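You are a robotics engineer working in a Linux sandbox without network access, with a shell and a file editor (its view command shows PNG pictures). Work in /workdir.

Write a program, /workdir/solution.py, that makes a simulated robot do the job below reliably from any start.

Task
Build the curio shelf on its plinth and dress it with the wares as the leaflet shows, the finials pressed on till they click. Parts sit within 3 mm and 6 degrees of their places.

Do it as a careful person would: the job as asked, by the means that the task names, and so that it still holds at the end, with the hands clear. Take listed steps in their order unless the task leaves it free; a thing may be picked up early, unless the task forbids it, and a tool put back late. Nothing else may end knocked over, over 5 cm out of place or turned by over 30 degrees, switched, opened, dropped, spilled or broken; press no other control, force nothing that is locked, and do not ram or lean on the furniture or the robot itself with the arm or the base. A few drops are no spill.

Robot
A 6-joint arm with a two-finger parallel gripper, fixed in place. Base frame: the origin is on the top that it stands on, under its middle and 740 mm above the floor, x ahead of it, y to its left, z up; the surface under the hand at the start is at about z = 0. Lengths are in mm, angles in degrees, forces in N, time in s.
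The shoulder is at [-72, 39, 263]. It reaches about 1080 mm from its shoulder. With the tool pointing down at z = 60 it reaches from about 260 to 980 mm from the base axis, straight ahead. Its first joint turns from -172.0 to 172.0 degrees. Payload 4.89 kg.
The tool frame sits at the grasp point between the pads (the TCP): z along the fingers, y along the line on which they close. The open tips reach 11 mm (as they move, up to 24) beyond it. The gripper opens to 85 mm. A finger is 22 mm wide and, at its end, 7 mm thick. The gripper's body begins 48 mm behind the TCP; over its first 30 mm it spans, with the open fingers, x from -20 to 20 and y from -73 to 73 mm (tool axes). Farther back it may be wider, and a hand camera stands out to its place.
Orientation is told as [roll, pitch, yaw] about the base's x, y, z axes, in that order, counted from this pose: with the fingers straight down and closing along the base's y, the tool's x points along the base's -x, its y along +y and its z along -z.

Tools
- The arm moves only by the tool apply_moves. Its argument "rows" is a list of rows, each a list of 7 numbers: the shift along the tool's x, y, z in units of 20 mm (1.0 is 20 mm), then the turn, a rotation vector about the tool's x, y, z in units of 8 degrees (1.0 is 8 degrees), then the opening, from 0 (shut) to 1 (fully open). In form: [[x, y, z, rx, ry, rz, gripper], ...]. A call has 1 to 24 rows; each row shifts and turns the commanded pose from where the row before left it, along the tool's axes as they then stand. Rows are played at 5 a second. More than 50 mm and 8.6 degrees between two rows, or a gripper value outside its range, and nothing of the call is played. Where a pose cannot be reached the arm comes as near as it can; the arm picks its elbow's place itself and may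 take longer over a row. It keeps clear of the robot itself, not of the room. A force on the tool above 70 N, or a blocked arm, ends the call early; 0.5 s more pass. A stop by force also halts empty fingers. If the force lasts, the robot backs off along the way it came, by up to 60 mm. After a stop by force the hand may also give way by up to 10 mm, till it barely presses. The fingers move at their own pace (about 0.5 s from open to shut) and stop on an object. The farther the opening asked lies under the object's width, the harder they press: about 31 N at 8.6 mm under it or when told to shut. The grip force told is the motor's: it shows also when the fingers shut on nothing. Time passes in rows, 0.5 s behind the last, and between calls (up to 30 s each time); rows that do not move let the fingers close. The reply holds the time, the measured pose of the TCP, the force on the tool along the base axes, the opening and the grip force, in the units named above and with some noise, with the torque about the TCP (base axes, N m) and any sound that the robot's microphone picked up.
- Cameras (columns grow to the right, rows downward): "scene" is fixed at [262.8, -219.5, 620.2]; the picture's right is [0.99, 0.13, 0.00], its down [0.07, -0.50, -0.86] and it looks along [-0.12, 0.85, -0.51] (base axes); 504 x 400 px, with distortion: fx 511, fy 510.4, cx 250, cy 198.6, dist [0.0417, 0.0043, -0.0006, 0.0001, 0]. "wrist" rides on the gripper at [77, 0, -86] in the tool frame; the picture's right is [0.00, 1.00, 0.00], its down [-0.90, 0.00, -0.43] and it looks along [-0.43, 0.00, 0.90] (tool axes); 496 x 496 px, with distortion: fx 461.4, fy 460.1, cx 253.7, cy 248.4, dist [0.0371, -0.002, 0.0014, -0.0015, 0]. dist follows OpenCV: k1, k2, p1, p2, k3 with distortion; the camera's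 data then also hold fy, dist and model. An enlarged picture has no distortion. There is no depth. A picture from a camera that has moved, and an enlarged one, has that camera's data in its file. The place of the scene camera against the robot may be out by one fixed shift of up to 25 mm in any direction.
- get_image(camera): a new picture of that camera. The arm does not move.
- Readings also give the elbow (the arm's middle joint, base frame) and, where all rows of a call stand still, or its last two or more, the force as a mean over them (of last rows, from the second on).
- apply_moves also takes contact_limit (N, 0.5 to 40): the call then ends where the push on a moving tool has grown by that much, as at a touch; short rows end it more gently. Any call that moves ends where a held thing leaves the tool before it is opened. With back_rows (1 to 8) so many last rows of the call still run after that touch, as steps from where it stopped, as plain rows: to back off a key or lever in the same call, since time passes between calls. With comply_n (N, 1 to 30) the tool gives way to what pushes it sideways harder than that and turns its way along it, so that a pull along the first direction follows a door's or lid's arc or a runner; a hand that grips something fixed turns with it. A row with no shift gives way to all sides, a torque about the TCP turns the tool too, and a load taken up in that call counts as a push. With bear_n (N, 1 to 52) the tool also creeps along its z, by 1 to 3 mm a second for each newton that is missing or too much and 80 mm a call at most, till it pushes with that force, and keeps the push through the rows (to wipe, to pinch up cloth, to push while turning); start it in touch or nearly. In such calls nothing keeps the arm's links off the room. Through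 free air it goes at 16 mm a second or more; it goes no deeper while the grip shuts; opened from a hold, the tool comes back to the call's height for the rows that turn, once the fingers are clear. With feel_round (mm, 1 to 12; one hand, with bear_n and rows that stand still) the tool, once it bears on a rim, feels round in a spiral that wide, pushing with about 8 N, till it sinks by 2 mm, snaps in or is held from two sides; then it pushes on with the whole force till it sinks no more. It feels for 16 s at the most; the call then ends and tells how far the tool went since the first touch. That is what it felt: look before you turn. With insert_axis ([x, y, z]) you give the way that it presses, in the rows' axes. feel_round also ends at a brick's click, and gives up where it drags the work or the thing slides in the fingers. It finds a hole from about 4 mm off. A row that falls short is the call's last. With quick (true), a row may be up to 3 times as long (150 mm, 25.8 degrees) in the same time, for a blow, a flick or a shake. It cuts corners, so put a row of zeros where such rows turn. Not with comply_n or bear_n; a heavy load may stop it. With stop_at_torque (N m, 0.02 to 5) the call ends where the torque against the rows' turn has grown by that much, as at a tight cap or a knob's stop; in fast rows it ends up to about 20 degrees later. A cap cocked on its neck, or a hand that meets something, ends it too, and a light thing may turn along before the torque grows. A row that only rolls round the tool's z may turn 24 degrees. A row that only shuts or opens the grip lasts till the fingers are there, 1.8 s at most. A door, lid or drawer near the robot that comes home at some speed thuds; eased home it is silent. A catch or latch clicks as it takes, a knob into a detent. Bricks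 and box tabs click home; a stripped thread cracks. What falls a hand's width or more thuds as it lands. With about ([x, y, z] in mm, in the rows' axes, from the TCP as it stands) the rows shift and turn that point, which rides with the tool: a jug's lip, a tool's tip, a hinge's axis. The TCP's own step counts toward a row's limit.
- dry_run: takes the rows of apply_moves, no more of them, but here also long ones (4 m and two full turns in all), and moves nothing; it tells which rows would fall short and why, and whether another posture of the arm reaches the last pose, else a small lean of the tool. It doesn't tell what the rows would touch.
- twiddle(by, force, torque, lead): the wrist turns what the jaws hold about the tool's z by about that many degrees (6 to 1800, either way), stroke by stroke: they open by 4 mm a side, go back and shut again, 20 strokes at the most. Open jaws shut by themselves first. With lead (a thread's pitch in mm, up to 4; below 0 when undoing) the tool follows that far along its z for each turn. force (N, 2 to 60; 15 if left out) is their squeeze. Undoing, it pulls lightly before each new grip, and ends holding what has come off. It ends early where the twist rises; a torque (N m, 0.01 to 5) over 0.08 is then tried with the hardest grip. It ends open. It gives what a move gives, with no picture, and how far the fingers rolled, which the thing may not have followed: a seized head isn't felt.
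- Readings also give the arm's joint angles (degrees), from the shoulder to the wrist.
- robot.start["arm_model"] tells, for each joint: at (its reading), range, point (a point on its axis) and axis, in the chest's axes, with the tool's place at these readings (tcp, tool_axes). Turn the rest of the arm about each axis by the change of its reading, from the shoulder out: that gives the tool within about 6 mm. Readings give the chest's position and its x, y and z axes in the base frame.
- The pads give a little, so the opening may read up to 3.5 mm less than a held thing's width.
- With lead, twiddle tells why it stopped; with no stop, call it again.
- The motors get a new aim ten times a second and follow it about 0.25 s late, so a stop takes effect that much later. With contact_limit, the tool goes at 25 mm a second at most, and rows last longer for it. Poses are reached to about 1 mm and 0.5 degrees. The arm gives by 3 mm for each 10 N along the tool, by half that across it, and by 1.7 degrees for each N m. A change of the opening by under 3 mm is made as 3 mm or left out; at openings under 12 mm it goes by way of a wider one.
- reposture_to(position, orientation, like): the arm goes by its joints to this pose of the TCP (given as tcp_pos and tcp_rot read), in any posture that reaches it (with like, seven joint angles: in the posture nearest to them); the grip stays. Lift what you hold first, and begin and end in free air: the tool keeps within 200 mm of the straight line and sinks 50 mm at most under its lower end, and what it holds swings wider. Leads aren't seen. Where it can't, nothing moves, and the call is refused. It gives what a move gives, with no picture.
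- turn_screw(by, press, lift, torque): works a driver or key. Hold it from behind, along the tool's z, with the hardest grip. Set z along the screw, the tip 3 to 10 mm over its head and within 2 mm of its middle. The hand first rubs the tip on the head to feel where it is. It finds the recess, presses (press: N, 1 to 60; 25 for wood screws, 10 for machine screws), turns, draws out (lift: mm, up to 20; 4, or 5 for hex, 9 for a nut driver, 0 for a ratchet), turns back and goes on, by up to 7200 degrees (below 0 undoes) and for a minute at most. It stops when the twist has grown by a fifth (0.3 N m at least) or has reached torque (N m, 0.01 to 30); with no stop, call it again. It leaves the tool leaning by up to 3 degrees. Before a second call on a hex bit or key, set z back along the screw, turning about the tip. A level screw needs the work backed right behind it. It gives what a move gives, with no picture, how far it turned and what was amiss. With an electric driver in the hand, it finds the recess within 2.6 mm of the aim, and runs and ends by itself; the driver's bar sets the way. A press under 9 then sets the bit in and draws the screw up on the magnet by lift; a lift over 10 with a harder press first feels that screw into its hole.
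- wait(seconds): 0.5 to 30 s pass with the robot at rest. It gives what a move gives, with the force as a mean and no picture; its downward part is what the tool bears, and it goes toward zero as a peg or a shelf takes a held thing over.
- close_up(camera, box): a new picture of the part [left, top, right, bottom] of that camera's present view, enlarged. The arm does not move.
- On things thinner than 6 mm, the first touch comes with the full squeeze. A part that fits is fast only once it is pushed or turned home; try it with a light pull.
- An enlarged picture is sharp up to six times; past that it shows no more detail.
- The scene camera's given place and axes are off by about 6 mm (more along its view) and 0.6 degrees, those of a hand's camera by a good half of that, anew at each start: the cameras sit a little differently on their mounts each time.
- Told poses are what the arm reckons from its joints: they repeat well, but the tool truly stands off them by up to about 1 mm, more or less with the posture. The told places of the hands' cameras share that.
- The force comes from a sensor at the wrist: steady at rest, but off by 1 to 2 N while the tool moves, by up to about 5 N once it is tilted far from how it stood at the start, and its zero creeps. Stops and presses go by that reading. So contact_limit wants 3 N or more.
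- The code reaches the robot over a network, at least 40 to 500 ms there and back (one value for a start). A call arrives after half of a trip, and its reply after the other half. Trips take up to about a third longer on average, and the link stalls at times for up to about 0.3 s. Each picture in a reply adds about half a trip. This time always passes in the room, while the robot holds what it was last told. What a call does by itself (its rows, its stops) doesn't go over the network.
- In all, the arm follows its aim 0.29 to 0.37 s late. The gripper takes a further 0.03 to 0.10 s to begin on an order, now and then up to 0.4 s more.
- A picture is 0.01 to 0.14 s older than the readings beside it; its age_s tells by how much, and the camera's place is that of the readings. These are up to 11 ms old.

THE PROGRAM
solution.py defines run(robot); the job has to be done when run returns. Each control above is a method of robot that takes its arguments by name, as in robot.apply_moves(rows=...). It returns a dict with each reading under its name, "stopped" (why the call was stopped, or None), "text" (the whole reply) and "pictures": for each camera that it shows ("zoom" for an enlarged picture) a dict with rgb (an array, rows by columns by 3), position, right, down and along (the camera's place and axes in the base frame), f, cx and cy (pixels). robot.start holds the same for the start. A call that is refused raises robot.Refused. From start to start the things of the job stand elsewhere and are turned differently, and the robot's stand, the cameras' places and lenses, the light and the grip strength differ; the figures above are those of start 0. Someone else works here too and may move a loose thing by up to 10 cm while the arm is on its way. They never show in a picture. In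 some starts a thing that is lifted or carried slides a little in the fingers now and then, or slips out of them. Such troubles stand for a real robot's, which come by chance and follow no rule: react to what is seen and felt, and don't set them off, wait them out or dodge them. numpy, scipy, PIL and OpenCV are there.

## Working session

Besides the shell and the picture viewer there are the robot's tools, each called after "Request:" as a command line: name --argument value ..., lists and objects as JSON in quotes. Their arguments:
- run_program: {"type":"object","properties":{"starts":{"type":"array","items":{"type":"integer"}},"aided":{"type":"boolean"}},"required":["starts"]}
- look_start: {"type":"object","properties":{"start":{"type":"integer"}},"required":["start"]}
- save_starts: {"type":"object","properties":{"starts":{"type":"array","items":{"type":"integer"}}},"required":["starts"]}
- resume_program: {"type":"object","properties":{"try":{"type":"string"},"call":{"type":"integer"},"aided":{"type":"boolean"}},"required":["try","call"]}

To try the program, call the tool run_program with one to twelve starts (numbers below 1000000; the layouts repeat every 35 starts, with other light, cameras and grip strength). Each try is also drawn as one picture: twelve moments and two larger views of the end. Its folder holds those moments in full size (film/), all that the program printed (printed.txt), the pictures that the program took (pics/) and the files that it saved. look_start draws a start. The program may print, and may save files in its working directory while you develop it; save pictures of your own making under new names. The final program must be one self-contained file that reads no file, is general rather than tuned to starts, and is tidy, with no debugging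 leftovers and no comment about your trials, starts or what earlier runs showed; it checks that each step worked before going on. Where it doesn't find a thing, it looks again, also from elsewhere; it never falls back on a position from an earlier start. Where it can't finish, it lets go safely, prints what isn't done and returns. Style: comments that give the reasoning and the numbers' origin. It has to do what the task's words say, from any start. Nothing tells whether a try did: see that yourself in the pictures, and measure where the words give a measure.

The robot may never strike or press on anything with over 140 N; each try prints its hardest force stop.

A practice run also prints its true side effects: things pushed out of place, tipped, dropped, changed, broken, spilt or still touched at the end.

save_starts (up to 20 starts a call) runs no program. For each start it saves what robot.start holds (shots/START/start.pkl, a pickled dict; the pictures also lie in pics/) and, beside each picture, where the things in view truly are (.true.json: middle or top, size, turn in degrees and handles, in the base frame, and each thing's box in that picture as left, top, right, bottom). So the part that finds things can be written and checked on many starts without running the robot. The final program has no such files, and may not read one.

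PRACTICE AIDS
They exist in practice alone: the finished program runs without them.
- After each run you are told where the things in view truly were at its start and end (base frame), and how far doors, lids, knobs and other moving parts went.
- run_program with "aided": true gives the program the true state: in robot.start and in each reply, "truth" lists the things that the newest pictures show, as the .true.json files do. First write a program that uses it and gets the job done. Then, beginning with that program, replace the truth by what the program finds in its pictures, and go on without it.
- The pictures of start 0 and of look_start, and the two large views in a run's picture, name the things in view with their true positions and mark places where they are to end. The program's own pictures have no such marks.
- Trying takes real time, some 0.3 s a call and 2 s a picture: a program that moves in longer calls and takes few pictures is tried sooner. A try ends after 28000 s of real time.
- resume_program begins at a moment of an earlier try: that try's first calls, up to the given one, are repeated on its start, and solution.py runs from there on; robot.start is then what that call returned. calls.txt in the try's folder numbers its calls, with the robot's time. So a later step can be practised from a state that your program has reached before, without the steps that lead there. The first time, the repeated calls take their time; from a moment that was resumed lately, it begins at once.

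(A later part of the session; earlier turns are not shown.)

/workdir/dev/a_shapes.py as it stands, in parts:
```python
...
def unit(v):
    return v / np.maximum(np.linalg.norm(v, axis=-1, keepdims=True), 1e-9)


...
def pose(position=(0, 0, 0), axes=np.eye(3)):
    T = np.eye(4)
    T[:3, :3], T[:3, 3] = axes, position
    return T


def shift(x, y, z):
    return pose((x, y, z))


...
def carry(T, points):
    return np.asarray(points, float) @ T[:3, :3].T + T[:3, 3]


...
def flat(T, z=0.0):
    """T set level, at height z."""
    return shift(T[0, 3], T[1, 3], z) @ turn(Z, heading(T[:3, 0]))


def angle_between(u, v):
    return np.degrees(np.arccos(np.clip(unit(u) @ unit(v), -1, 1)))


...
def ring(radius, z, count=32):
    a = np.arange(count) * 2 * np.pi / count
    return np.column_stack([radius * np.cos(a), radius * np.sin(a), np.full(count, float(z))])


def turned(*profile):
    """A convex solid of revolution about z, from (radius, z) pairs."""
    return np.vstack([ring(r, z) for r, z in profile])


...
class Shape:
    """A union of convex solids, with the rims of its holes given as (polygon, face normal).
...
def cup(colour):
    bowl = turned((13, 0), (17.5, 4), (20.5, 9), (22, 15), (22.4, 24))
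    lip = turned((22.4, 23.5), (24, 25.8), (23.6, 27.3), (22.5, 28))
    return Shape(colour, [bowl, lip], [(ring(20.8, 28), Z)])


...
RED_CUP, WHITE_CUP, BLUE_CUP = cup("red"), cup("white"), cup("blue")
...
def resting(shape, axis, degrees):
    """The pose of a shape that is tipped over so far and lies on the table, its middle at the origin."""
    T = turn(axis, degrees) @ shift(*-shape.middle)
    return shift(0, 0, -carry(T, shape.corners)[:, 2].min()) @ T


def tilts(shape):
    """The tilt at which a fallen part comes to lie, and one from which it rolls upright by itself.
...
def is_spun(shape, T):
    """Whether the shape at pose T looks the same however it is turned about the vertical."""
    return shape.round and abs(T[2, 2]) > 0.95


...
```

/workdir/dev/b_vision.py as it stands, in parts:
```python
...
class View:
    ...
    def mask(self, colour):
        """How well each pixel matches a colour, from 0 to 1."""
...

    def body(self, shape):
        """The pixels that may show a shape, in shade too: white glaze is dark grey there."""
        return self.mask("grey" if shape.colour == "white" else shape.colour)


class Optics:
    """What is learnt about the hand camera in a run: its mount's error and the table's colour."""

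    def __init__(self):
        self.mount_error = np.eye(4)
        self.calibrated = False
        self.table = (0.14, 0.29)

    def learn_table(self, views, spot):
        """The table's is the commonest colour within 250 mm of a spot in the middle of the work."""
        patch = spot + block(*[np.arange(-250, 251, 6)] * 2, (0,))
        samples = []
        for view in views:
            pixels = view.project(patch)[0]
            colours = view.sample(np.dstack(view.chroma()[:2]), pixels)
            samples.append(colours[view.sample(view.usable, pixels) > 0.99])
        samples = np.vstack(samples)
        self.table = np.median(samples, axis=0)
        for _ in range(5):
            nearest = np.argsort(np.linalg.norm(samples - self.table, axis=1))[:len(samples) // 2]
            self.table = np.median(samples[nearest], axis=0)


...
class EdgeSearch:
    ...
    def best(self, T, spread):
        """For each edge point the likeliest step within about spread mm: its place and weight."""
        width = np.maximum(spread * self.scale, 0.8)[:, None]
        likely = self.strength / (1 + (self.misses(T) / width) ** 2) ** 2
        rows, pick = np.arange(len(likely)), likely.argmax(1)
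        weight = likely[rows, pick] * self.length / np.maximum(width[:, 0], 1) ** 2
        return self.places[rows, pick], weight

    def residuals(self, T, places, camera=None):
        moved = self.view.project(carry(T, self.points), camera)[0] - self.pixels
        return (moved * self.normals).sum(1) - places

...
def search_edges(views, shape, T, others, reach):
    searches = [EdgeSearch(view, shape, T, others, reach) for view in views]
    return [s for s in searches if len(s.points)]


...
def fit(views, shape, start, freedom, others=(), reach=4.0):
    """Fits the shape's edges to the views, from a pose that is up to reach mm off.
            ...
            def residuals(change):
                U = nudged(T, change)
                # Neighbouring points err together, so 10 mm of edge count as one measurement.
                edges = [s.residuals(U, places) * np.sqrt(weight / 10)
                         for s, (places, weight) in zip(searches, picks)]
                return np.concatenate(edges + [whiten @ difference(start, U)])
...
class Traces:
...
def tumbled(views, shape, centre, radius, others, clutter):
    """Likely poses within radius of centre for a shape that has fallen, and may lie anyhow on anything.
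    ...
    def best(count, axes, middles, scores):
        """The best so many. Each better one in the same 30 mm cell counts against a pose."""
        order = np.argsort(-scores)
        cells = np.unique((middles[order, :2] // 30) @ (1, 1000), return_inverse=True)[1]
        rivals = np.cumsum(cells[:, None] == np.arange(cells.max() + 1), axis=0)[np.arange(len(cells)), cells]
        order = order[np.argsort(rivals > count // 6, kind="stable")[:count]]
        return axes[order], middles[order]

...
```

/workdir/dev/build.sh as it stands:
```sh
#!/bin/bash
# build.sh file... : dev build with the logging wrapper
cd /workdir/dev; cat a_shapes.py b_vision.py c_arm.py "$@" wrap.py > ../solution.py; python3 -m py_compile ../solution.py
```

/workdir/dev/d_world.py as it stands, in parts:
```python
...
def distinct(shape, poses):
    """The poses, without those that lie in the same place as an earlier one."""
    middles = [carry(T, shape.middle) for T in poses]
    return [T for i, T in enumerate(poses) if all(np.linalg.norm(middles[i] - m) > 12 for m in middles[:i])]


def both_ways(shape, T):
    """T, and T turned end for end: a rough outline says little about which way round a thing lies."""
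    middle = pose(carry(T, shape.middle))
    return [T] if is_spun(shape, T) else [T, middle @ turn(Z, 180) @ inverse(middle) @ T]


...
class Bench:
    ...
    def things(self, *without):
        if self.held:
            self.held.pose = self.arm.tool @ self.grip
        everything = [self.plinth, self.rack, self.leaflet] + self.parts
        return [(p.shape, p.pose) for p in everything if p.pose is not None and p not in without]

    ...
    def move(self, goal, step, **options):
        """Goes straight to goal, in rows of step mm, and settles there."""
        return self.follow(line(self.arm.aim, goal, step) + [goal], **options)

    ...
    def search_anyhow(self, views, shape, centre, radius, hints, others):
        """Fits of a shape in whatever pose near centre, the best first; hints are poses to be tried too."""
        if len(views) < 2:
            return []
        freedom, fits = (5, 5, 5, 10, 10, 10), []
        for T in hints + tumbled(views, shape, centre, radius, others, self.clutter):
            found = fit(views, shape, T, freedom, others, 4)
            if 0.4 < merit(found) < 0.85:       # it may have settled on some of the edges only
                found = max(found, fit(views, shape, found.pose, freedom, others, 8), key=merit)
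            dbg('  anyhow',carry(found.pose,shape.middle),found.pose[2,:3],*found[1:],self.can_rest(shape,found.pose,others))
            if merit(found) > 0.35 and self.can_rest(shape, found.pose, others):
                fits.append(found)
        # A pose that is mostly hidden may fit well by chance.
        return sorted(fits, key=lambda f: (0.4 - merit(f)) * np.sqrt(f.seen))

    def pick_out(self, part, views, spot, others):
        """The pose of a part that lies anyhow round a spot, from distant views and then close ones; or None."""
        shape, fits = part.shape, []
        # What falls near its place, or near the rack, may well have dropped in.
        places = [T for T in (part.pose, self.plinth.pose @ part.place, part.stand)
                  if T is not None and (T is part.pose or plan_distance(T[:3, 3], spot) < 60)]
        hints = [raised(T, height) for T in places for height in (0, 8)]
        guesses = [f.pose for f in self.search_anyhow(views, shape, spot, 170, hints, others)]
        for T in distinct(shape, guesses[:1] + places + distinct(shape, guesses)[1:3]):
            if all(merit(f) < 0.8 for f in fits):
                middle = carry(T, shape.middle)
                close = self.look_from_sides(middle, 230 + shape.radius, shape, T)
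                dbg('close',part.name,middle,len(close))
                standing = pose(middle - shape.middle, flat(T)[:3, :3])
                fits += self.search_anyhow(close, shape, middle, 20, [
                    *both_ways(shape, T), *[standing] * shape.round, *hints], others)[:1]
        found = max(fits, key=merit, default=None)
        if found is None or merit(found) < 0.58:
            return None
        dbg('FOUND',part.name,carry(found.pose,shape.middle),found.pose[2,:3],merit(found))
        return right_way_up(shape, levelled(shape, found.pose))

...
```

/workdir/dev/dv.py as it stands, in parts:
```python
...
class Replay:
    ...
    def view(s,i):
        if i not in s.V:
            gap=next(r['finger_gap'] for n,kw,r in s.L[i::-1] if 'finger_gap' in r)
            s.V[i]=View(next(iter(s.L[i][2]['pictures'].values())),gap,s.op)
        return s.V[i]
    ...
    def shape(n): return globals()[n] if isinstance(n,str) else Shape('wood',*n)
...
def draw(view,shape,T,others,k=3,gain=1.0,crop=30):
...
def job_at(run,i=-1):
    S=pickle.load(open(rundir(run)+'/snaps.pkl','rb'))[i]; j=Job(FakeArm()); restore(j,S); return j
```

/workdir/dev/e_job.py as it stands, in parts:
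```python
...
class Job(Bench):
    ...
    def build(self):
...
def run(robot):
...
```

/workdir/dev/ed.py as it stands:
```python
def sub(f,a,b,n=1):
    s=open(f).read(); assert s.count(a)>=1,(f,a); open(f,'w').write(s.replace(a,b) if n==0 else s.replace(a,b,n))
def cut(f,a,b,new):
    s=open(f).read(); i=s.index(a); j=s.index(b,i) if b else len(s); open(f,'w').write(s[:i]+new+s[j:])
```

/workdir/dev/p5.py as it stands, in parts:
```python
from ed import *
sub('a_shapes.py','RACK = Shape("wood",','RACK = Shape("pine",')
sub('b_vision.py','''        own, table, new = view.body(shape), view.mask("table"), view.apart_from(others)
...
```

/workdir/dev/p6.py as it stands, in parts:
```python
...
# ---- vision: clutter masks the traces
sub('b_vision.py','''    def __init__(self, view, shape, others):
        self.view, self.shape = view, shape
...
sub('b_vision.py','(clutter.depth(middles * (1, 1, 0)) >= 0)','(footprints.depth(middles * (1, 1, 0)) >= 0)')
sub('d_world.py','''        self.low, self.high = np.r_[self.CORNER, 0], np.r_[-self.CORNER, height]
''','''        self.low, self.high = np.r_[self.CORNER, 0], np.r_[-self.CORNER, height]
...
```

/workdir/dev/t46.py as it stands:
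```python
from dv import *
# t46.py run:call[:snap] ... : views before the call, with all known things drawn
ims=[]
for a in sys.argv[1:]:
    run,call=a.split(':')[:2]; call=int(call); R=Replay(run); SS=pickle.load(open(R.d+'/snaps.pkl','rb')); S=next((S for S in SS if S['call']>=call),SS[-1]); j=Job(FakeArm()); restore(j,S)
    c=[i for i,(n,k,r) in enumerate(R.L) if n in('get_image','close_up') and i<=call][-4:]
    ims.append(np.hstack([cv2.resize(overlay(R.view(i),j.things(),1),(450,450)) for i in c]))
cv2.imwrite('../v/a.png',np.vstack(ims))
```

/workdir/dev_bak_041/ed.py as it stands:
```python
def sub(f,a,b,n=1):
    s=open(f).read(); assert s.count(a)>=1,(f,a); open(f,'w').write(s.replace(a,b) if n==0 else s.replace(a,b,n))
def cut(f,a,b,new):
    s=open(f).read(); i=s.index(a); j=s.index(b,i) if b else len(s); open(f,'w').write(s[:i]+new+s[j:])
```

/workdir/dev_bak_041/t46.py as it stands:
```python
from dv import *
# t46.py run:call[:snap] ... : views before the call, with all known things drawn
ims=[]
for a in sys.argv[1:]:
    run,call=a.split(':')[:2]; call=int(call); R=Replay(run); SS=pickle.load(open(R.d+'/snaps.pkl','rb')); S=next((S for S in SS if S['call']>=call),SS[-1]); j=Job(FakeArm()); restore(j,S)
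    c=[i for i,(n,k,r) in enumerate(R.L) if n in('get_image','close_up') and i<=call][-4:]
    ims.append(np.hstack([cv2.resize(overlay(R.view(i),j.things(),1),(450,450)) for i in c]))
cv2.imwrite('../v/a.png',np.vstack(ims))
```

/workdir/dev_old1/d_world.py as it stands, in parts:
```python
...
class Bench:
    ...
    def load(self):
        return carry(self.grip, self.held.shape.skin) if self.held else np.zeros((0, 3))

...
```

View /workdir/v/a.png

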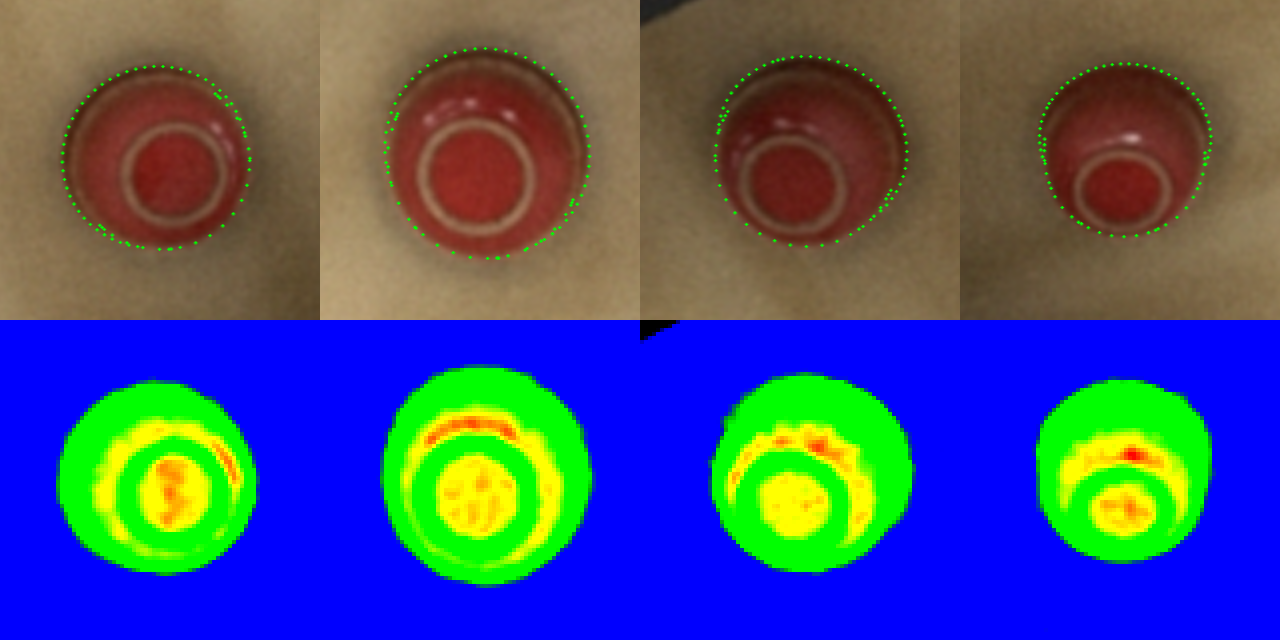

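```bash
cd /workdir/dev; export OMP_NUM_THREADS=1; cat > p8.py <<'EOF'
from ed import *
sub('a_shapes.py','''    return Shape(colour, [bowl, lip], [(ring(20.8, 28), Z)])''','''    return Shape(colour, [bowl, lip], [(ring(20.8, 28), Z), (ring(12.6, 0), -Z)])''')
cut('b_vision.py','    def body(self, shape):','class Optics:','''    def body(self, shape):
        """The pixels that may show a shape.

        White glaze is dark grey in the shade, and red glaze is brown where it mirrors the table.
        """
        own = self.mask("grey" if shape.colour == "white" else shape.colour)
        return np.maximum(own, 0.6 * self.mask("wood")) if shape.colour == "red" else own


''')
sub('d_world.py','''        freedom, fits = (5, 5, 5, 10, 10, 10), []
        for T in hints + tumbled(views, shape, centre, radius, others, self.clutter):
''','''        freedom, fits = (5, 5, 5, 10, 10, 10), []
        poses = tumbled(views, shape, centre, radius, others, self.clutter)
        # A round ware shows few edges when it stands on its foot or its rim, and so scores low there.
        rests = [resting(shape, Y, tilt) for tilt in (0, tilts(shape)[0])]
        poses += [shift(*carry(T, shape.middle)[:2], z) @ rest for T in distinct(shape, poses)[:2] for rest in rests
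                  for z in {0, max(0, round(carry(T, shape.middle)[2] - shape.middle[2], -1))} if is_spun(shape, rest)]
        for T in hints + poses:
''')
sub('d_world.py','''                standing = pose(middle - shape.middle, flat(T)[:3, :3])
                fits += self.search_anyhow(close, shape, middle, 20, [
                    *both_ways(shape, T), *[standing] * shape.round, *hints], others)[:1]
''','''                fits += self.search_anyhow(close, shape, middle, 20, both_ways(shape, T) + hints, others)[:1]
''')
EOF
python3 p8.py; Q=1 python3 t48.py 043_start17:210 | cut -c1-200; grep -E "near|close" ../runs/043_start18/trace.txt | cut -c1-100
```

```text
043_start17:210 red cup [ 170.03 -326.18  143.61] [] 6.7s [  86. -276.   12.] [-0.1 -0.  -1. ] 0.91 |
[49] find top board [ 366. -564.] 0.93 close [ 367.64 -563.37   -0.15] 90.03 0.86 0.96585256 1078.06
[52] find long board [ 255. -827.] 0.98 close [ 257.08 -827.16    0.24] 96.63 0.98 0.95520484 898.41
[55] find short board [ 374. -811.] 0.92 close [ 375.21 -810.18    0.12] -125.43 0.99 0.9161469 808.
[58] find teapot [  85. -757.] 0.73 close [  86.34 -756.4    -0.2 ] -21.56 0.92 0.9982624 492.93
[61] find vase [ 289. -324.] 0.68 close [ 290.64 -322.72    0.07] 16.38 0.74 0.9332172 201.91
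[64] find red cup [ 277. -236.] 0.68 close [ 278.46 -235.48    0.1 ] -27.20 1.00 0.9221526 313.50
[67] find white cup [ 139. -268.] 0.91 close [ 139.96 -267.59    0.42] 1.41 0.88 0.9934309 317.48
[70] find blue cup [ 124. -351.] 0.73 close [ 125.72 -350.5     0.35] -0.38 0.99 0.97095144 313.94
[73] find lid [ 370. -925.] 0.91 close [ 372.61 -924.75    0.01] 1.60 0.87 1.0 145.97
[76] find left finial [ 531. -924.] 0.97 close [ 531.84 -923.07    7.55] -97.64 0.97 1.0 75.09
[79] find right finial [ 171. -927.] 0.91 close [ 173.   -926.98    7.43] 147.71 0.97 0.9946825 76.7
[196] near red cup [ 278.98 -235.46   14.15] 4
[208] close red cup [ 219.15 -239.75   12.62] 4
[290] near long board [ 222.2  -781.64  159.99] 4
[302] close long board [ 254.13 -825.33    4.76] 4
[516] near upper short upright [ 197.04 -458.95  173.2 ] 4
[528] close upper short upright [ 196.38 -460.09  162.08] 4
[558] near blue cup [ 232.21 -461.14  158.83] 4
[570] close blue cup [ 230.84 -460.88  151.99] 4
[594] near top board [ 367.94 -563.51   39.16] 4
[606] close top board [ 367.   -563.35    8.7 ] 4
[668] near left finial [ 238.98 -656.33   56.25] 4
[680] close left finial [ 238.41 -655.73   11.72] 4
```

```bash
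cd /workdir/dev; export OMP_NUM_THREADS=1; cat > p9.py <<'EOF'
from ed import *
cut('d_world.py','        rests = [resting(shape, Y, tilt) for tilt in (0, tilts(shape)[0])]','        for T in hints + poses:','''        rests = [resting(shape, Y, tilt) for tilt in (0, tilts(shape)[0])]
        poses += [pose(carry(T, shape.middle) - carry(rest, shape.middle)) @ rest
                  for T in distinct(shape, poses)[:2] for rest in rests if is_spun(shape, rest)]
''')
EOF
python3 p9.py; Q=1 python3 t48.py 043_start17:210 043_start18:680| cut -c1-200; cat resume.py; cat > rs.py <<'EOF'
"""rs.py RUN CALL : build, to resume from the last snapshot at or before CALL"""
import sys,pickle,glob,os,subprocess
S=pickle.load(open(glob.glob(f'/workdir/runs/{sys.argv[1]}*')[-1]+'/snaps.pkl','rb')); i=max(i for i,s in enumerate(S) if s['call']<=int(sys.argv[2]))
subprocess.run('./build.sh d_world.py e_job.py; python3 resume.py %s %d'%(sys.argv[1],i),shell=True)
EOF
python3 rs.py 043_start22 220
```

```text
043_start17:210 red cup [ 170.03 -326.18  143.61] [] 7.3s [  86. -276.   12.] [-0.1 -0.  -1. ] 0.91 |
043_start18:680 left finial [ 238.41 -655.73   11.72] [] 4.8s [ 239. -656.   12.] [ 0. -0.  1.] 0.99 |
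"""resume.py run index : embeds a snapshot in solution.py; prints the call to resume from"""
import pickle,glob,sys,zlib,base64
d=glob.glob(f'/workdir/runs/{sys.argv[1]}*')[-1]; S=pickle.load(open(d+'/snaps.pkl','rb'))[int(sys.argv[2])]
open('/workdir/solution.py','a').write('\nRESUME=%r\n'%base64.b64encode(zlib.compress(pickle.dumps(S)))); print(d,S['call'],sum(p['done'] for p in S['parts']))
/workdir/runs/043_start22 209 2
```

Request:
resume_program --try "043_start22" --call 209 --aided true

```text
start 22: the program ran to its end; ended at 1330 s after 582 calls; force stops 0; side effects: none; picture: runs/044_start22/film.png
truly, at the start (base frame, mm): shelf plinth middle [249.0, -610.0, 11.0], turned -92.0 degrees; medium upright middle [386.0, -338.0, 48.0], turned -93.0 degrees; medium upright middle [384.0, -402.0, 48.0], turned -93.0 degrees; tallest upright middle [389.0, -274.0, 73.0], turned -93.0 degrees; short upright middle [382.0, -434.0, 38.0], turned -93.0 degrees; tall upright middle [388.0, -306.0, 63.0], turned -93.0 degrees; short upright middle [385.0, -370.0, 38.0], turned -93.0 degrees; long shelf board middle [327.0, -864.0, 5.0], turned -86.0 degrees; short shelf board middle [450.0, -800.0, 5.0], turned -90.0 degrees; top shelf board middle [399.0, -601.0, 9.0], turned 105.0 degrees; show cup middle [252.0, -328.0, 14.0], turned -90.0 degrees; show cup middle [56.0, -417.0, 14.0], turned 146.0 degrees; show cup middle [492.0, -288.0, 14.0], turned 62.0 degrees; bud vase middle [207.0, -417.0, 40.0], turned 82.0 degrees; show teapot middle [211.0, -896.0, 25.0], turned -127.0 degrees; show teapot lid middle [150.0, -570.0, 14.0], turned -155.0 degrees
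truly, at the end (base frame, mm): shelf plinth middle [249.0, -610.0, 11.0], turned -92.0 degrees; medium upright middle [253.0, -490.0, 52.0], turned 88.0 degrees; medium upright middle [249.0, -610.0, 52.0], turned 88.0 degrees; tallest upright middle [246.0, -729.0, 77.0], turned -92.0 degrees; short upright middle [248.0, -661.0, 162.0], turned -92.0 degrees; tall upright middle [252.0, -517.0, 137.0], turned -92.0 degrees; short upright middle [248.0, -633.0, 112.0], turned -92.0 degrees; long shelf board middle [251.0, -562.0, 87.0], turned -92.0 degrees; short shelf board middle [247.0, -682.0, 137.0], turned -91.0 degrees; top shelf board middle [250.0, -589.0, 191.0], turned 88.0 degrees; show cup middle [252.0, -550.0, 33.0], turned -83.0 degrees; show cup middle [251.0, -567.0, 103.0], turned 134.0 degrees; show cup middle [247.0, -697.0, 153.0], turned -8.0 degrees; bud vase middle [247.0, -673.0, 59.0], turned 98.0 degrees; show teapot middle [250.0, -582.0, 214.0], turned -92.0 degrees; show teapot lid middle [250.0, -589.0, 243.0], turned 170.0 degrees
The shelf is built and dressed.
calls 583 real 502 cpu 139
```

```bash
cd /workdir/dev; grep -E "FOUND|UPSET|TROUBLE|slide" ../runs/044*/trace.txt | cut -c1-150; python3 rs.py 043_start36 9999
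```

```text
[25] FOUND tallest upright [ 390.5  -312.13   79.59] [-0.32  0.    0.95] 0.86
[37] FOUND tall upright [ 388.38 -318.76   63.06] [ 0.29 -0.    0.96] 0.93
/workdir/runs/043_start36 414 4
```

Request:
resume_program --try "043_start36" --call 414 --aided true

```text
start 36: the program ran to its end; ended at 859 s after 9 calls; force stops 0; side effects: cs vase is still touched; picture: runs/045_start36/film.png
truly, at the start (base frame, mm): shelf plinth middle [63.0, -612.0, 11.0], turned 173.0 degrees; medium upright middle [416.0, -305.0, 48.0], turned -103.0 degrees; medium upright middle [402.0, -368.0, 48.0], turned -103.0 degrees; tallest upright middle [430.0, -243.0, 73.0], turned -103.0 degrees; short upright middle [395.0, -399.0, 38.0], turned -103.0 degrees; tall upright middle [423.0, -274.0, 63.0], turned -103.0 degrees; short upright middle [409.0, -337.0, 38.0], turned -103.0 degrees; long shelf board middle [382.0, -828.0, 5.0], turned -86.0 degrees; short shelf board middle [517.0, -883.0, 5.0], turned -32.0 degrees; top shelf board middle [417.0, -597.0, 9.0], turned -97.0 degrees; show cup middle [251.0, -466.0, 14.0], turned -96.0 degrees; show cup middle [269.0, -363.0, 14.0], turned 163.0 degrees; show cup middle [34.0, -464.0, 14.0], turned -30.0 degrees; bud vase middle [303.0, -248.0, 40.0], turned 119.0 degrees; show teapot middle [230.0, -784.0, 25.0], turned 157.0 degrees; show teapot lid middle [307.0, -695.0, 14.0], turned 132.0 degrees
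truly, at the end (base frame, mm): shelf plinth middle [63.0, -612.0, 11.0], turned 173.0 degrees; medium upright middle [183.0, -626.0, 52.0], turned 174.0 degrees; medium upright middle [63.0, -612.0, 52.0], turned -7.0 degrees; tallest upright middle [-56.0, -599.0, 77.0], turned -6.0 degrees; short upright middle [395.0, -399.0, 38.0], turned -103.0 degrees; tall upright middle [423.0, -274.0, 63.0], turned -103.0 degrees; short upright middle [409.0, -337.0, 38.0], turned -103.0 degrees; long shelf board middle [382.0, -828.0, 5.0], turned -86.0 degrees; short shelf board middle [517.0, -883.0, 5.0], turned -32.0 degrees; top shelf board middle [417.0, -597.0, 9.0], turned -97.0 degrees; show cup middle [123.0, -619.0, 33.0], turned -42.0 degrees; show cup middle [34.0, -464.0, 14.0], turned -30.0 degrees; bud vase middle [-28.0, -500.0, 22.0], turned 136.0 degrees; show teapot middle [230.0, -784.0, 25.0], turned 157.0 degrees; show teapot lid middle [307.0, -695.0, 14.0], turned 132.0 degrees; brass finial middle [52.0, -846.0, 8.0], turned -105.0 degrees
 part.done or self.ahead_of(part), ATTEMPTS) | File "solution.py", line 2406, in work_on | self.advance(part) | File "solution.py", line 2391, in advance | step() | File "solution.py", line 2173, in push | self.move(shift(*-4 * unit(by), 30) @ self.arm.aim, 5) | TypeError: shift() takes 3 positional arguments but 4 were given | 
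calls 10 real 15 cpu 9
```

```bash
cd /workdir/dev; python3 - <<'EOF'
from ed import *
sub('e_job.py','self.move(shift(*-4 * unit(by), 30) @ self.arm.aim, 5)','self.move(pose(30 * Z - 4 * unit(by)) @ self.arm.aim, 5)')
EOF
python3 rs.py 043_start36 9999
```

```text
/workdir/runs/043_start36 414 4
```

Request:
resume_program --try "043_start36" --call 414 --aided true

```text
start 36: the program ran to its end; ended at 2055 s after 636 calls; force stops 0; side effects: none; picture: runs/046_start36/film.png
truly, at the start (base frame, mm): shelf plinth middle [63.0, -612.0, 11.0], turned 173.0 degrees; medium upright middle [416.0, -305.0, 48.0], turned -103.0 degrees; medium upright middle [402.0, -368.0, 48.0], turned -103.0 degrees; tallest upright middle [430.0, -243.0, 73.0], turned -103.0 degrees; short upright middle [395.0, -399.0, 38.0], turned -103.0 degrees; tall upright middle [423.0, -274.0, 63.0], turned -103.0 degrees; short upright middle [409.0, -337.0, 38.0], turned -103.0 degrees; long shelf board middle [382.0, -828.0, 5.0], turned -86.0 degrees; short shelf board middle [517.0, -883.0, 5.0], turned -32.0 degrees; top shelf board middle [417.0, -597.0, 9.0], turned -97.0 degrees; show cup middle [251.0, -466.0, 14.0], turned -96.0 degrees; show cup middle [269.0, -363.0, 14.0], turned 163.0 degrees; show cup middle [34.0, -464.0, 14.0], turned -30.0 degrees; bud vase middle [303.0, -248.0, 40.0], turned 119.0 degrees; show teapot middle [230.0, -784.0, 25.0], turned 157.0 degrees; show teapot lid middle [307.0, -695.0, 14.0], turned 132.0 degrees
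truly, at the end (base frame, mm): shelf plinth middle [63.0, -612.0, 11.0], turned 173.0 degrees; medium upright middle [183.0, -626.0, 52.0], turned 174.0 degrees; medium upright middle [63.0, -612.0, 52.0], turned -7.0 degrees; tallest upright middle [-55.0, -599.0, 77.0], turned -6.0 degrees; short upright middle [13.0, -606.0, 162.0], turned 173.0 degrees; tall upright middle [155.0, -623.0, 137.0], turned -7.0 degrees; short upright middle [40.0, -610.0, 112.0], turned 173.0 degrees; long shelf board middle [111.0, -618.0, 87.0], turned 173.0 degrees; short shelf board middle [-9.0, -604.0, 137.0], turned 173.0 degrees; top shelf board middle [84.0, -615.0, 191.0], turned 173.0 degrees; show cup middle [123.0, -619.0, 33.0], turned -42.0 degrees; show cup middle [107.0, -617.0, 103.0], turned 176.0 degrees; show cup middle [-23.0, -602.0, 153.0], turned 23.0 degrees; bud vase middle [1.0, -606.0, 59.0], turned -88.0 degrees; show teapot middle [91.0, -616.0, 214.0], turned 173.0 degrees; show teapot lid middle [84.0, -616.0, 243.0], turned 106.0 degrees
Trying again: the vase doesn't seem to sit well.
Trying again: the blue cup doesn't seem to sit well.
The shelf is built and dressed.
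calls 637 real 607 cpu 152
```

```bash
cd /workdir/dev; grep -E "FOUND|UPSET|TROUBLE|slide|placed|==" ../runs/046*/trace.txt | cut -c1-150 | head -40; python3 rs.py 040_start17 9999
```

```text
[4] == slide vase [ -56.47 -543.24   15.  ] [ -14.54 -564.7    52.11] [-7.12 40.38  0.  ] [ -9. 112.  66.]
[34] FOUND vase [ -30.43 -495.46   20.69] [-0.34  0.92  0.2 ] 0.85
[34] == vase put_home [ -61.31 -520.43   14.87] [   2.48 -604.44   19.11] [-31. 110.  30.] [ 12. 131. -72.]
[65]  placed [-1.86 -0.97  0.37 -0.16  0.04  0.  ] 0.85 0.99270445 218.99
[65] TROUBLE the vase doesn't seem to sit well
[90] FOUND vase [   4.89 -603.69   58.69] [-0.   -0.01  1.  ] 0.88
[90] == vase put_home [   4.89 -603.69   18.19] [   3.   -604.57   19.05] [ -7. 100.  54.] [ -4. 101.  72.]
[116]  placed [-0.76  0.68  0.29 -0.25 -0.14 -0.  ] 0.87 0.9225702 187.21
[119] == long board put_home [ 383.25 -826.81   -0.5 ] [ 112.35 -616.64   81.5 ] [-0. 90.  8.] [ 0. 90. 89.]
[152]  placed [-0.25 -0.08  0.84 -0.05  0.31  0.03] 0.99 1.0 772.73
[152] == tall upright put_home [ 423.76 -273.11   18.03] [ 156.27 -621.65   92.68] [ 0. 90. 49.] [ -0.  90. -87.]
[186]  placed [-0.01  0.1  -1.11 -0.08  0.2   0.16] 0.92 1.0 438.36
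[189] == white cup put_home [ 136.64 -369.98    0.43] [ 107.91 -616.55   90.2 ] [ 0. 90. -9.] [  0.  90. -82.]
[214]  placed [ 0.5  -0.38  0.59 -0.04 -0.06  0.  ] 0.83 1.0 308.70
[214] == lower short upright put_home [ 409.73 -335.56   18.02] [  40.06 -609.17   91.33] [ 0. 90. 43.] [-0. 90. 82.]
[245]  placed [ 0.12 -0.1  -0.39 -0.15 -0.29 -0.02] 0.91 1.0 310.91
[248] == short board put_home [ 518.1  -881.78   -0.71] [  -7.95 -603.31  131.89] [-18.  74. -40.] [ -1. 114.  86.]
[283]  placed [ 0.58 -0.16 -0.16 -0.29 -0.22 -0.2 ] 0.97 0.9997023 660.62
[283] == upper short upright put_home [ 395.7 -398.    18. ] [  12.77 -605.98  141.15] [ 0. 90. 38.] [-0. 90. 80.]
[313]  placed [ 0.11 -0.13 -0.35 -0.13 -0.4   0.29] 0.76 1.0 311.33
[316] == blue cup put_home [  35.03 -462.65   -0.31] [ -22.4  -601.44  139.17] [  7. 100. -54.] [  -4.  101. -109.]
[340]  placed [ 1.36  0.25  3.43 -0.3  -3.05  0.  ] 0.92 0.9712164 290.33
[340] TROUBLE the blue cup doesn't seem to sit well
[365] FOUND blue cup [ -21.96 -601.89  152.33] [0.01 0.02 1.  ] 0.99
[368] == top board put_home [ 417.72 -595.42   -0.88] [  84.95 -613.99  181.66] [ 0. 90. 27.] [ 0. 90. 86.]
[399]  placed [-0.45  0.01 -0.1   0.49  0.03  0.11] 0.97 1.0 716.74
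[402] == left finial put_aside [ 232.1  -947.47    7.43] [ 353.03 -539.47    7.5 ] [-12.  93.  13.] [ -8.  81. -48.]
[421] == left finial put_aside [ 352.23 -538.49    7.22] [ 347.28 -549.43    0.  ] [  30.   69. -148.] [-30.  43. 129.]
[443] == left finial put_home [ 347.55 -548.69   -0.  ] [ 174.41 -623.65  191.39] [ -0.  90. -15.] [  0.  90. -76.]
[471]  placed [-0.56  0.46  0.12  0.07  0.12 -0.  ] 0.98 0.9863495 79.93
[486] == right finial put_aside [  55.97 -833.74    7.42] [ 126.45 -427.57    7.5 ] [-0. 90.  5.] [  0.  90. -67.]
[506] == right finial put_aside [ 128.74 -423.26    7.42] [ 136.41 -433.32    0.  ] [ 41. 126. -34.] [-13. 126.  69.]
[526] == right finial put_home [ 135.93 -432.82   -0.37] [  -4.96 -604.15  191.19] [-0. 90.  2.] [ 0. 90. 68.]
[554]  placed [ 0.47  0.28  0.16 -0.01  0.14 -0.  ] 0.96 1.0 78.98
[571] == teapot put_home [ 225.51 -780.46   -0.69] [  84.26 -613.54  188.93] [  0.  90. -65.] [  0.  90. -94.]
[595]  placed [-0.67  0.51  0.53 -0.03 -0.26 -1.1 ] 0.76 0.944779 438.18
[598] == lid put_home [ 307.91 -694.56   -0.08] [  85.37 -614.77  229.46] [12. 92. -8.] [12. 90. -2.]
[627]  placed [-0.04  0.84  0.18 -0.01  0.06 -0.  ] 0.67 1.0 137.33
/workdir/runs/040_start17 509 7
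```

Request:
resume_program --try "040_start17" --call 508 --aided true

```text
start 17: the program ran to its end; ended at 1274 s after 255 calls; force stops 0; side effects: none; picture: runs/047_start17/film.png
truly, at the start (base frame, mm): shelf plinth middle [264.0, -589.0, 11.0], turned -92.0 degrees; medium upright middle [404.0, -343.0, 48.0], turned -80.0 degrees; medium upright middle [415.0, -406.0, 48.0], turned -80.0 degrees; tallest upright middle [393.0, -280.0, 73.0], turned -80.0 degrees; short upright middle [421.0, -438.0, 38.0], turned -80.0 degrees; tall upright middle [398.0, -312.0, 63.0], turned -80.0 degrees; short upright middle [410.0, -375.0, 38.0], turned -80.0 degrees; long shelf board middle [333.0, -882.0, 5.0], turned -92.0 degrees; short shelf board middle [438.0, -806.0, 5.0], turned -88.0 degrees; top shelf board middle [426.0, -600.0, 9.0], turned -84.0 degrees; show cup middle [153.0, -246.0, 14.0], turned -31.0 degrees; show cup middle [136.0, -455.0, 14.0], turned 82.0 degrees; show cup middle [273.0, -308.0, 14.0], turned 53.0 degrees; bud vase middle [15.0, -417.0, 40.0], turned 158.0 degrees; show teapot middle [114.0, -595.0, 25.0], turned 123.0 degrees; show teapot lid middle [135.0, -808.0, 14.0], turned 128.0 degrees
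truly, at the end (base frame, mm): shelf plinth middle [264.0, -589.0, 11.0], turned -92.0 degrees; medium upright middle [267.0, -470.0, 52.0], turned 89.0 degrees; medium upright middle [264.0, -590.0, 52.0], turned -92.0 degrees; tallest upright middle [260.0, -709.0, 77.0], turned -92.0 degrees; short upright middle [421.0, -438.0, 38.0], turned -80.0 degrees; tall upright middle [266.0, -498.0, 137.0], turned -92.0 degrees; short upright middle [409.0, -375.0, 38.0], turned -80.0 degrees; long shelf board middle [265.0, -542.0, 87.0], turned -92.0 degrees; short shelf board middle [438.0, -806.0, 5.0], turned -88.0 degrees; top shelf board middle [426.0, -600.0, 9.0], turned -84.0 degrees; show cup middle [266.0, -528.0, 33.0], turned -22.0 degrees; show cup middle [476.0, -342.0, 19.0], turned -102.0 degrees; show cup middle [273.0, -308.0, 14.0], turned 53.0 degrees; bud vase middle [263.0, -652.0, 59.0], turned -97.0 degrees; show teapot middle [114.0, -595.0, 25.0], turned 123.0 degrees; show teapot lid middle [135.0, -808.0, 14.0], turned 128.0 degrees
Trying again: the fingers met something on their way to the white cup.
Stopping: the white cup is not to be seen.
Not in place: white cup, lower short upright, short board, upper short upright, blue cup, top board, left finial, right finial, teapot, lid.
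calls 256 real 222 cpu 88
```

```bash
cd /workdir/dev; grep -vE "anyhow|check" ../runs/047*/trace.txt | cut -c1-170 | head -40; python3 t46.py 047:22 047:36
```

```text
[4]  refit white cup [-0.32  0.13 -0.15 -0.01  0.09  0.06] 0.71 0.95254433 222.68
[4]  refit blue cup [ 0.05 -0.26  0.    0.    0.    0.  ] 0.82 0.95181775 77.44
[4]  refit top board [ 0.5  -0.04  0.04  0.01  0.01  0.04] 0.75 1.0 204.88
[4]  refit right finial [-0.08 -0.21  0.66  0.66 -0.   -0.  ] 1.00 1.0 13.51
[4] == slide white cup [ 454.9  -402.93   11.72] [ 471.43 -434.28   49.68] [-14.93  84.69   0.  ] [-0. 90. 21.]
[7]  refit white cup [ 0.16 -0.01 -0.04 -0.1   0.19  0.14] 0.74 0.99172336 267.67
[8] stop stopped in row 5: the force on the tool changed by as much as was asked; the commanded pos [ 471.16 -435.36   40.05] [-0.2  0.4  0.8] 0.00
[8] TROUBLE the fingers met something on their way to the white cup
[12]  refit white cup [-0.18 -0.12  0.2   0.02 -0.37 -0.27] 0.74 0.969449 223.37
[12]  refit blue cup [ 0.02 -0.11 -0.    0.    0.    0.01] 0.95 0.9839786 91.38
[12]  refit top board [-0.69  0.13 -0.12  0.01 -0.09 -0.03] 0.86 0.9947236 500.10
[12]  refit right finial [-0.05  0.19  0.25 -0.36 -0.   -0.  ] 0.72 0.9888424 96.81
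[12] == slide white cup [ 455.1  -402.86   11.71] [ 471.63 -434.25   49.68] [-14.93  84.69   0.  ] [-0. 90. 21.]
[15]  refit white cup [ 0.09  0.25 -0.05 -0.15  0.26  0.2 ] 0.73 0.99846685 267.15
[30] near white cup [ 453.04 -328.85   19.97] 4
[42] close white cup [ 453.21 -321.42   17.78] 4
[42] FOUND white cup [ 453.07 -321.56   17.39] [-0.74 -0.05  0.68] 0.78
[42] == slide white cup [ 449.12 -331.08   10.16] [ 412.02 -321.56   49.68] [45.  0.  0.] [ -0.  90. -14.]
[45]  refit white cup [-0.22  0.76 -0.37 -1.15 -0.08  1.04] 0.64 0.93622017 113.90
[60] near white cup [ 478.07 -321.56   19.63] 4
[72] close white cup [ 482.69 -342.61   13.05] 4
[138] near white cup [ 482.42 -340.92   13.93] 4
[150] close white cup [ 482.26 -342.28   11.95] 4
[162] near white cup [ 478.07 -321.56   19.63] 4
[174] close white cup [ 482.55 -343.     12.95] 4
[240] near white cup [ 482.72 -340.81   13.94] 4
[252] close white cup [ 481.79 -342.64   10.6 ] 4
```

View /workdir/v/a.png

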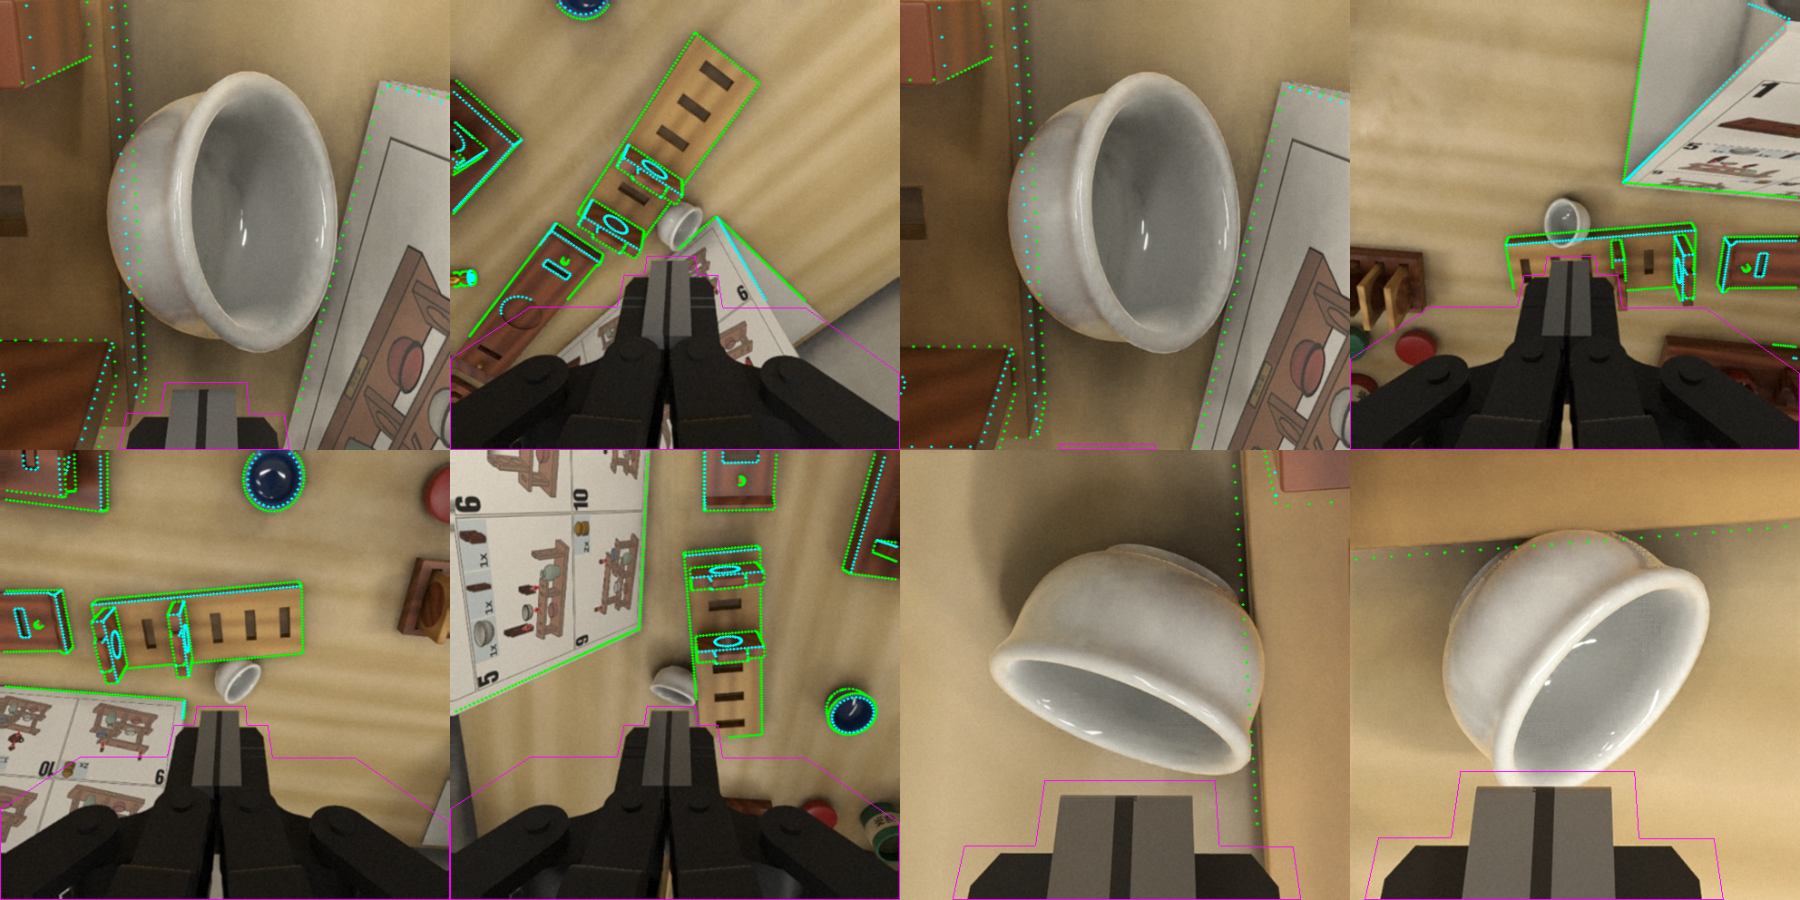

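```bash
cd /workdir/dev; export OMP_NUM_THREADS=1; grep -E "^\[(60|72)\]" ../runs/047*/trace.txt | cut -c1-120 | sed -n '1,7p;14,22p'; cat > t54.py <<'EOF'
from dv import *
R=Replay('047'); call=72
V=[R.view(i) for i,(n,k,r) in enumerate(R.L) if n in('get_image','close_up') and i<=call and i>call-20][-4:]
j=job_at('047'); import dv; dv.dbg=lambda *a:None
P=tumbled(V,WHITE_CUP,np.array([478,-340,19.]),20,j.things(),j.clutter)
F=max((fit(V,WHITE_CUP,T,(5,5,5,10,10,10),j.things(),4) for T in P),key=merit); print(F[1:],carry(F.pose,WHITE_CUP.middle),F.pose[2,:3],carry(F.pose,WHITE_CUP.corners)[:,2].min())
cv2.imwrite('../v/a.png',np.hstack([cv2.resize(draw(v,WHITE_CUP,F.pose,[],2,1.0,15),(450,450)) for v in V]))
EOF
python3 t54.py
```

```text
[60] near white cup [ 478.07 -321.56   19.63] 4
[60]   anyhow [ 476.98 -341.48   17.85] [-0.72 -0.18  0.67] 0.70 0.9916896 916.04 False
[60]   anyhow [ 482.69 -342.61   13.05] [ 0.   -0.11  0.99] 0.45 0.9643595 1064.18 True
[60]   anyhow [ 481.73 -343.17   11.53] [-0.04 -0.07  1.  ] 0.44 0.9623385 1090.97 True
[60]   anyhow [ 530.87 -379.62   53.78] [ 0.09 -0.96 -0.28] 0.36 0.9853491 343.68 False
[60]   anyhow [ 526.94 -377.32   41.73] [-0.82 -0.51 -0.26] 0.33 0.98539597 333.07 False
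[60]   anyhow [ 524.09 -389.35   50.69] [-0.62  0.72 -0.32] 0.36 0.9429126 348.76 False
[60]   anyhow [ 529.91 -383.06   51.52] [-0.02  0.08  1.  ] 0.22 0.9018664 550.98 False
[60]   anyhow [ 529.91 -381.62   47.8 ] [-0.   -0.03 -1.  ] 0.26 0.9888961 349.84 False
[72] close white cup [ 482.69 -342.61   13.05] 4
[72]   anyhow [ 482.41 -343.05   13.12] [-0.07 -0.12  0.99] 0.40 0.9706623 962.30 True
[72]   anyhow [ 477.21 -341.75   17.84] [-0.31  0.67  0.68] 0.66 0.98629606 846.25 False
[72]   anyhow [ 482.68 -342.82   13.37] [ 0.01 -0.11  0.99] 0.37 0.96816784 960.94 True
[72]   anyhow [ 477.04 -342.18   19.4 ] [-0.17  0.84  0.52] 0.53 0.9931873 829.48 False
[72]   anyhow [ 477.23 -340.98   19.22] [ 0.24 -0.8   0.55] 0.57 0.99368113 836.61 False
[72]   anyhow [ 480.56 -342.01   15.66] [-0.01  0.03  1.  ] 0.28 0.97628516 950.70 True
(np.float64(0.6627658382161478), np.float32(0.9862603), np.float64(845.7061527181786)) [ 477.22 -341.71   17.86] [-0.28  0.68  0.68] -1.7654305037842022
```

View /workdir/v/a.png

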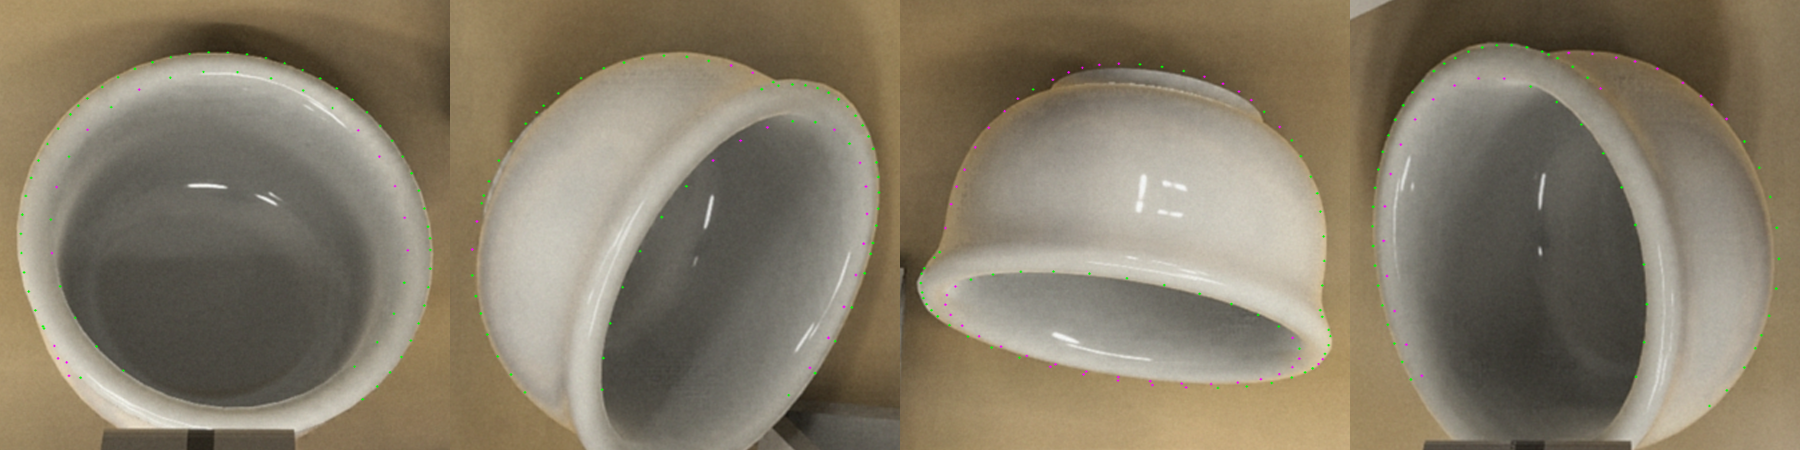

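```bash
cd /workdir/dev; export OMP_NUM_THREADS=1; cat > t55.py <<'EOF'
from dv import *
import dv; dv.dbg=lambda *a:None
R=Replay('047'); j=job_at('047'); sets=[]
for call,c in ((72,(478,-340,19.)),(42,(453,-321,18.)),(150,(478,-340,19.))):
    V=[R.view(i) for i,(n,k,r) in enumerate(R.L) if n in('get_image','close_up') and i<=call and i>call-20][-4:]
    P=tumbled(V,WHITE_CUP,np.array(c),20,j.things(),j.clutter)
    F=max((fit(V,WHITE_CUP,T,(5,5,5,10,10,10),j.things(),4) for T in P[:4]),key=merit); sets.append((V,F.pose))
def report(shape):
    rows=[]; out=[]
    for V,T in sets:
        F=fit(V,shape,T,(5,5,5,10,10,10),j.things(),2); out.append((round(F.support,2),round(angle_between(F.pose[2,:3],Z)),round(carry(F.pose,shape.corners)[:,2].min(),1)))
        for s in search_edges(V,shape,F.pose,j.things(),2):
            pl,w=s.best(F.pose,1.0); r=-s.residuals(F.pose,pl)/s.scale
            rows+=[(np.hypot(*p[:2]),p[2],x) for p,x,ww in zip(s.points,r,w) if ww>0]
    rows=np.array(rows); print(out)
    keys=np.unique(rows[:,:2].round(0),axis=0)
    print(' '.join('(%g,%g):%.1f[%d]'%(*k,np.median(m),len(m)) for k in sorted(map(tuple,keys),key=lambda k:k[1]) for m in [rows[(rows[:,:2].round(0)==k).all(1),2]] if len(m)>5))
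report(WHITE_CUP)
report(Shape("white",[turned((12.4,0),(13,3)),turned((13.5,2.8),(17,5),(20,9),(21.6,14),(22.2,24)),turned((22.4, 23.5), (24, 25.8), (23.6, 27.3), (22.5, 28))],[(ring(20.3, 27.6), Z)]))
EOF
python3 t55.py
```

```text
[(np.float64(0.66), 47, np.float64(-1.8)), (np.float64(0.76), 47, np.float64(-2.3)), (np.float64(0.69), 47, np.float64(-2.5))]
(13,0):-0.9[35] (14,1):-0.5[10] (16,3):-0.5[10] (17,4):-0.4[39] (18,5):0.1[11] (20,8):0.1[12] (20,9):0.1[21] (21,10):0.3[12] (22,14):0.2[11] (22,15):0.2[10] (22,16):0.2[9] (22,20):0.1[7] (22,22):0.3[6] (23,25):-0.1[14] (24,26):0.2[153] (24,27):0.1[198] (21,28):0.1[255] (22,28):-0.2[46] (23,28):0.1[8]
[(np.float64(0.73), 47, np.float64(-1.0)), (np.float64(0.63), 49, np.float64(-0.9)), (np.float64(0.66), 47, np.float64(-1.6))]
(12,0):-0.2[67] (13,3):-0.1[27] (15,4):0.2[7] (17,5):0.3[44] (18,6):0.4[14] (19,8):0.1[13] (20,9):0.6[28] (20,10):0.5[13] (21,13):0.4[12] (21,14):0.3[10] (22,16):0.3[9] (22,19):0.1[7] (22,22):0.3[6] (22,24):-0.9[73] (23,25):-0.2[14] (24,26):0.0[151] (24,27):0.0[198] (22,28):-0.1[46] (23,28):0.1[8]
```

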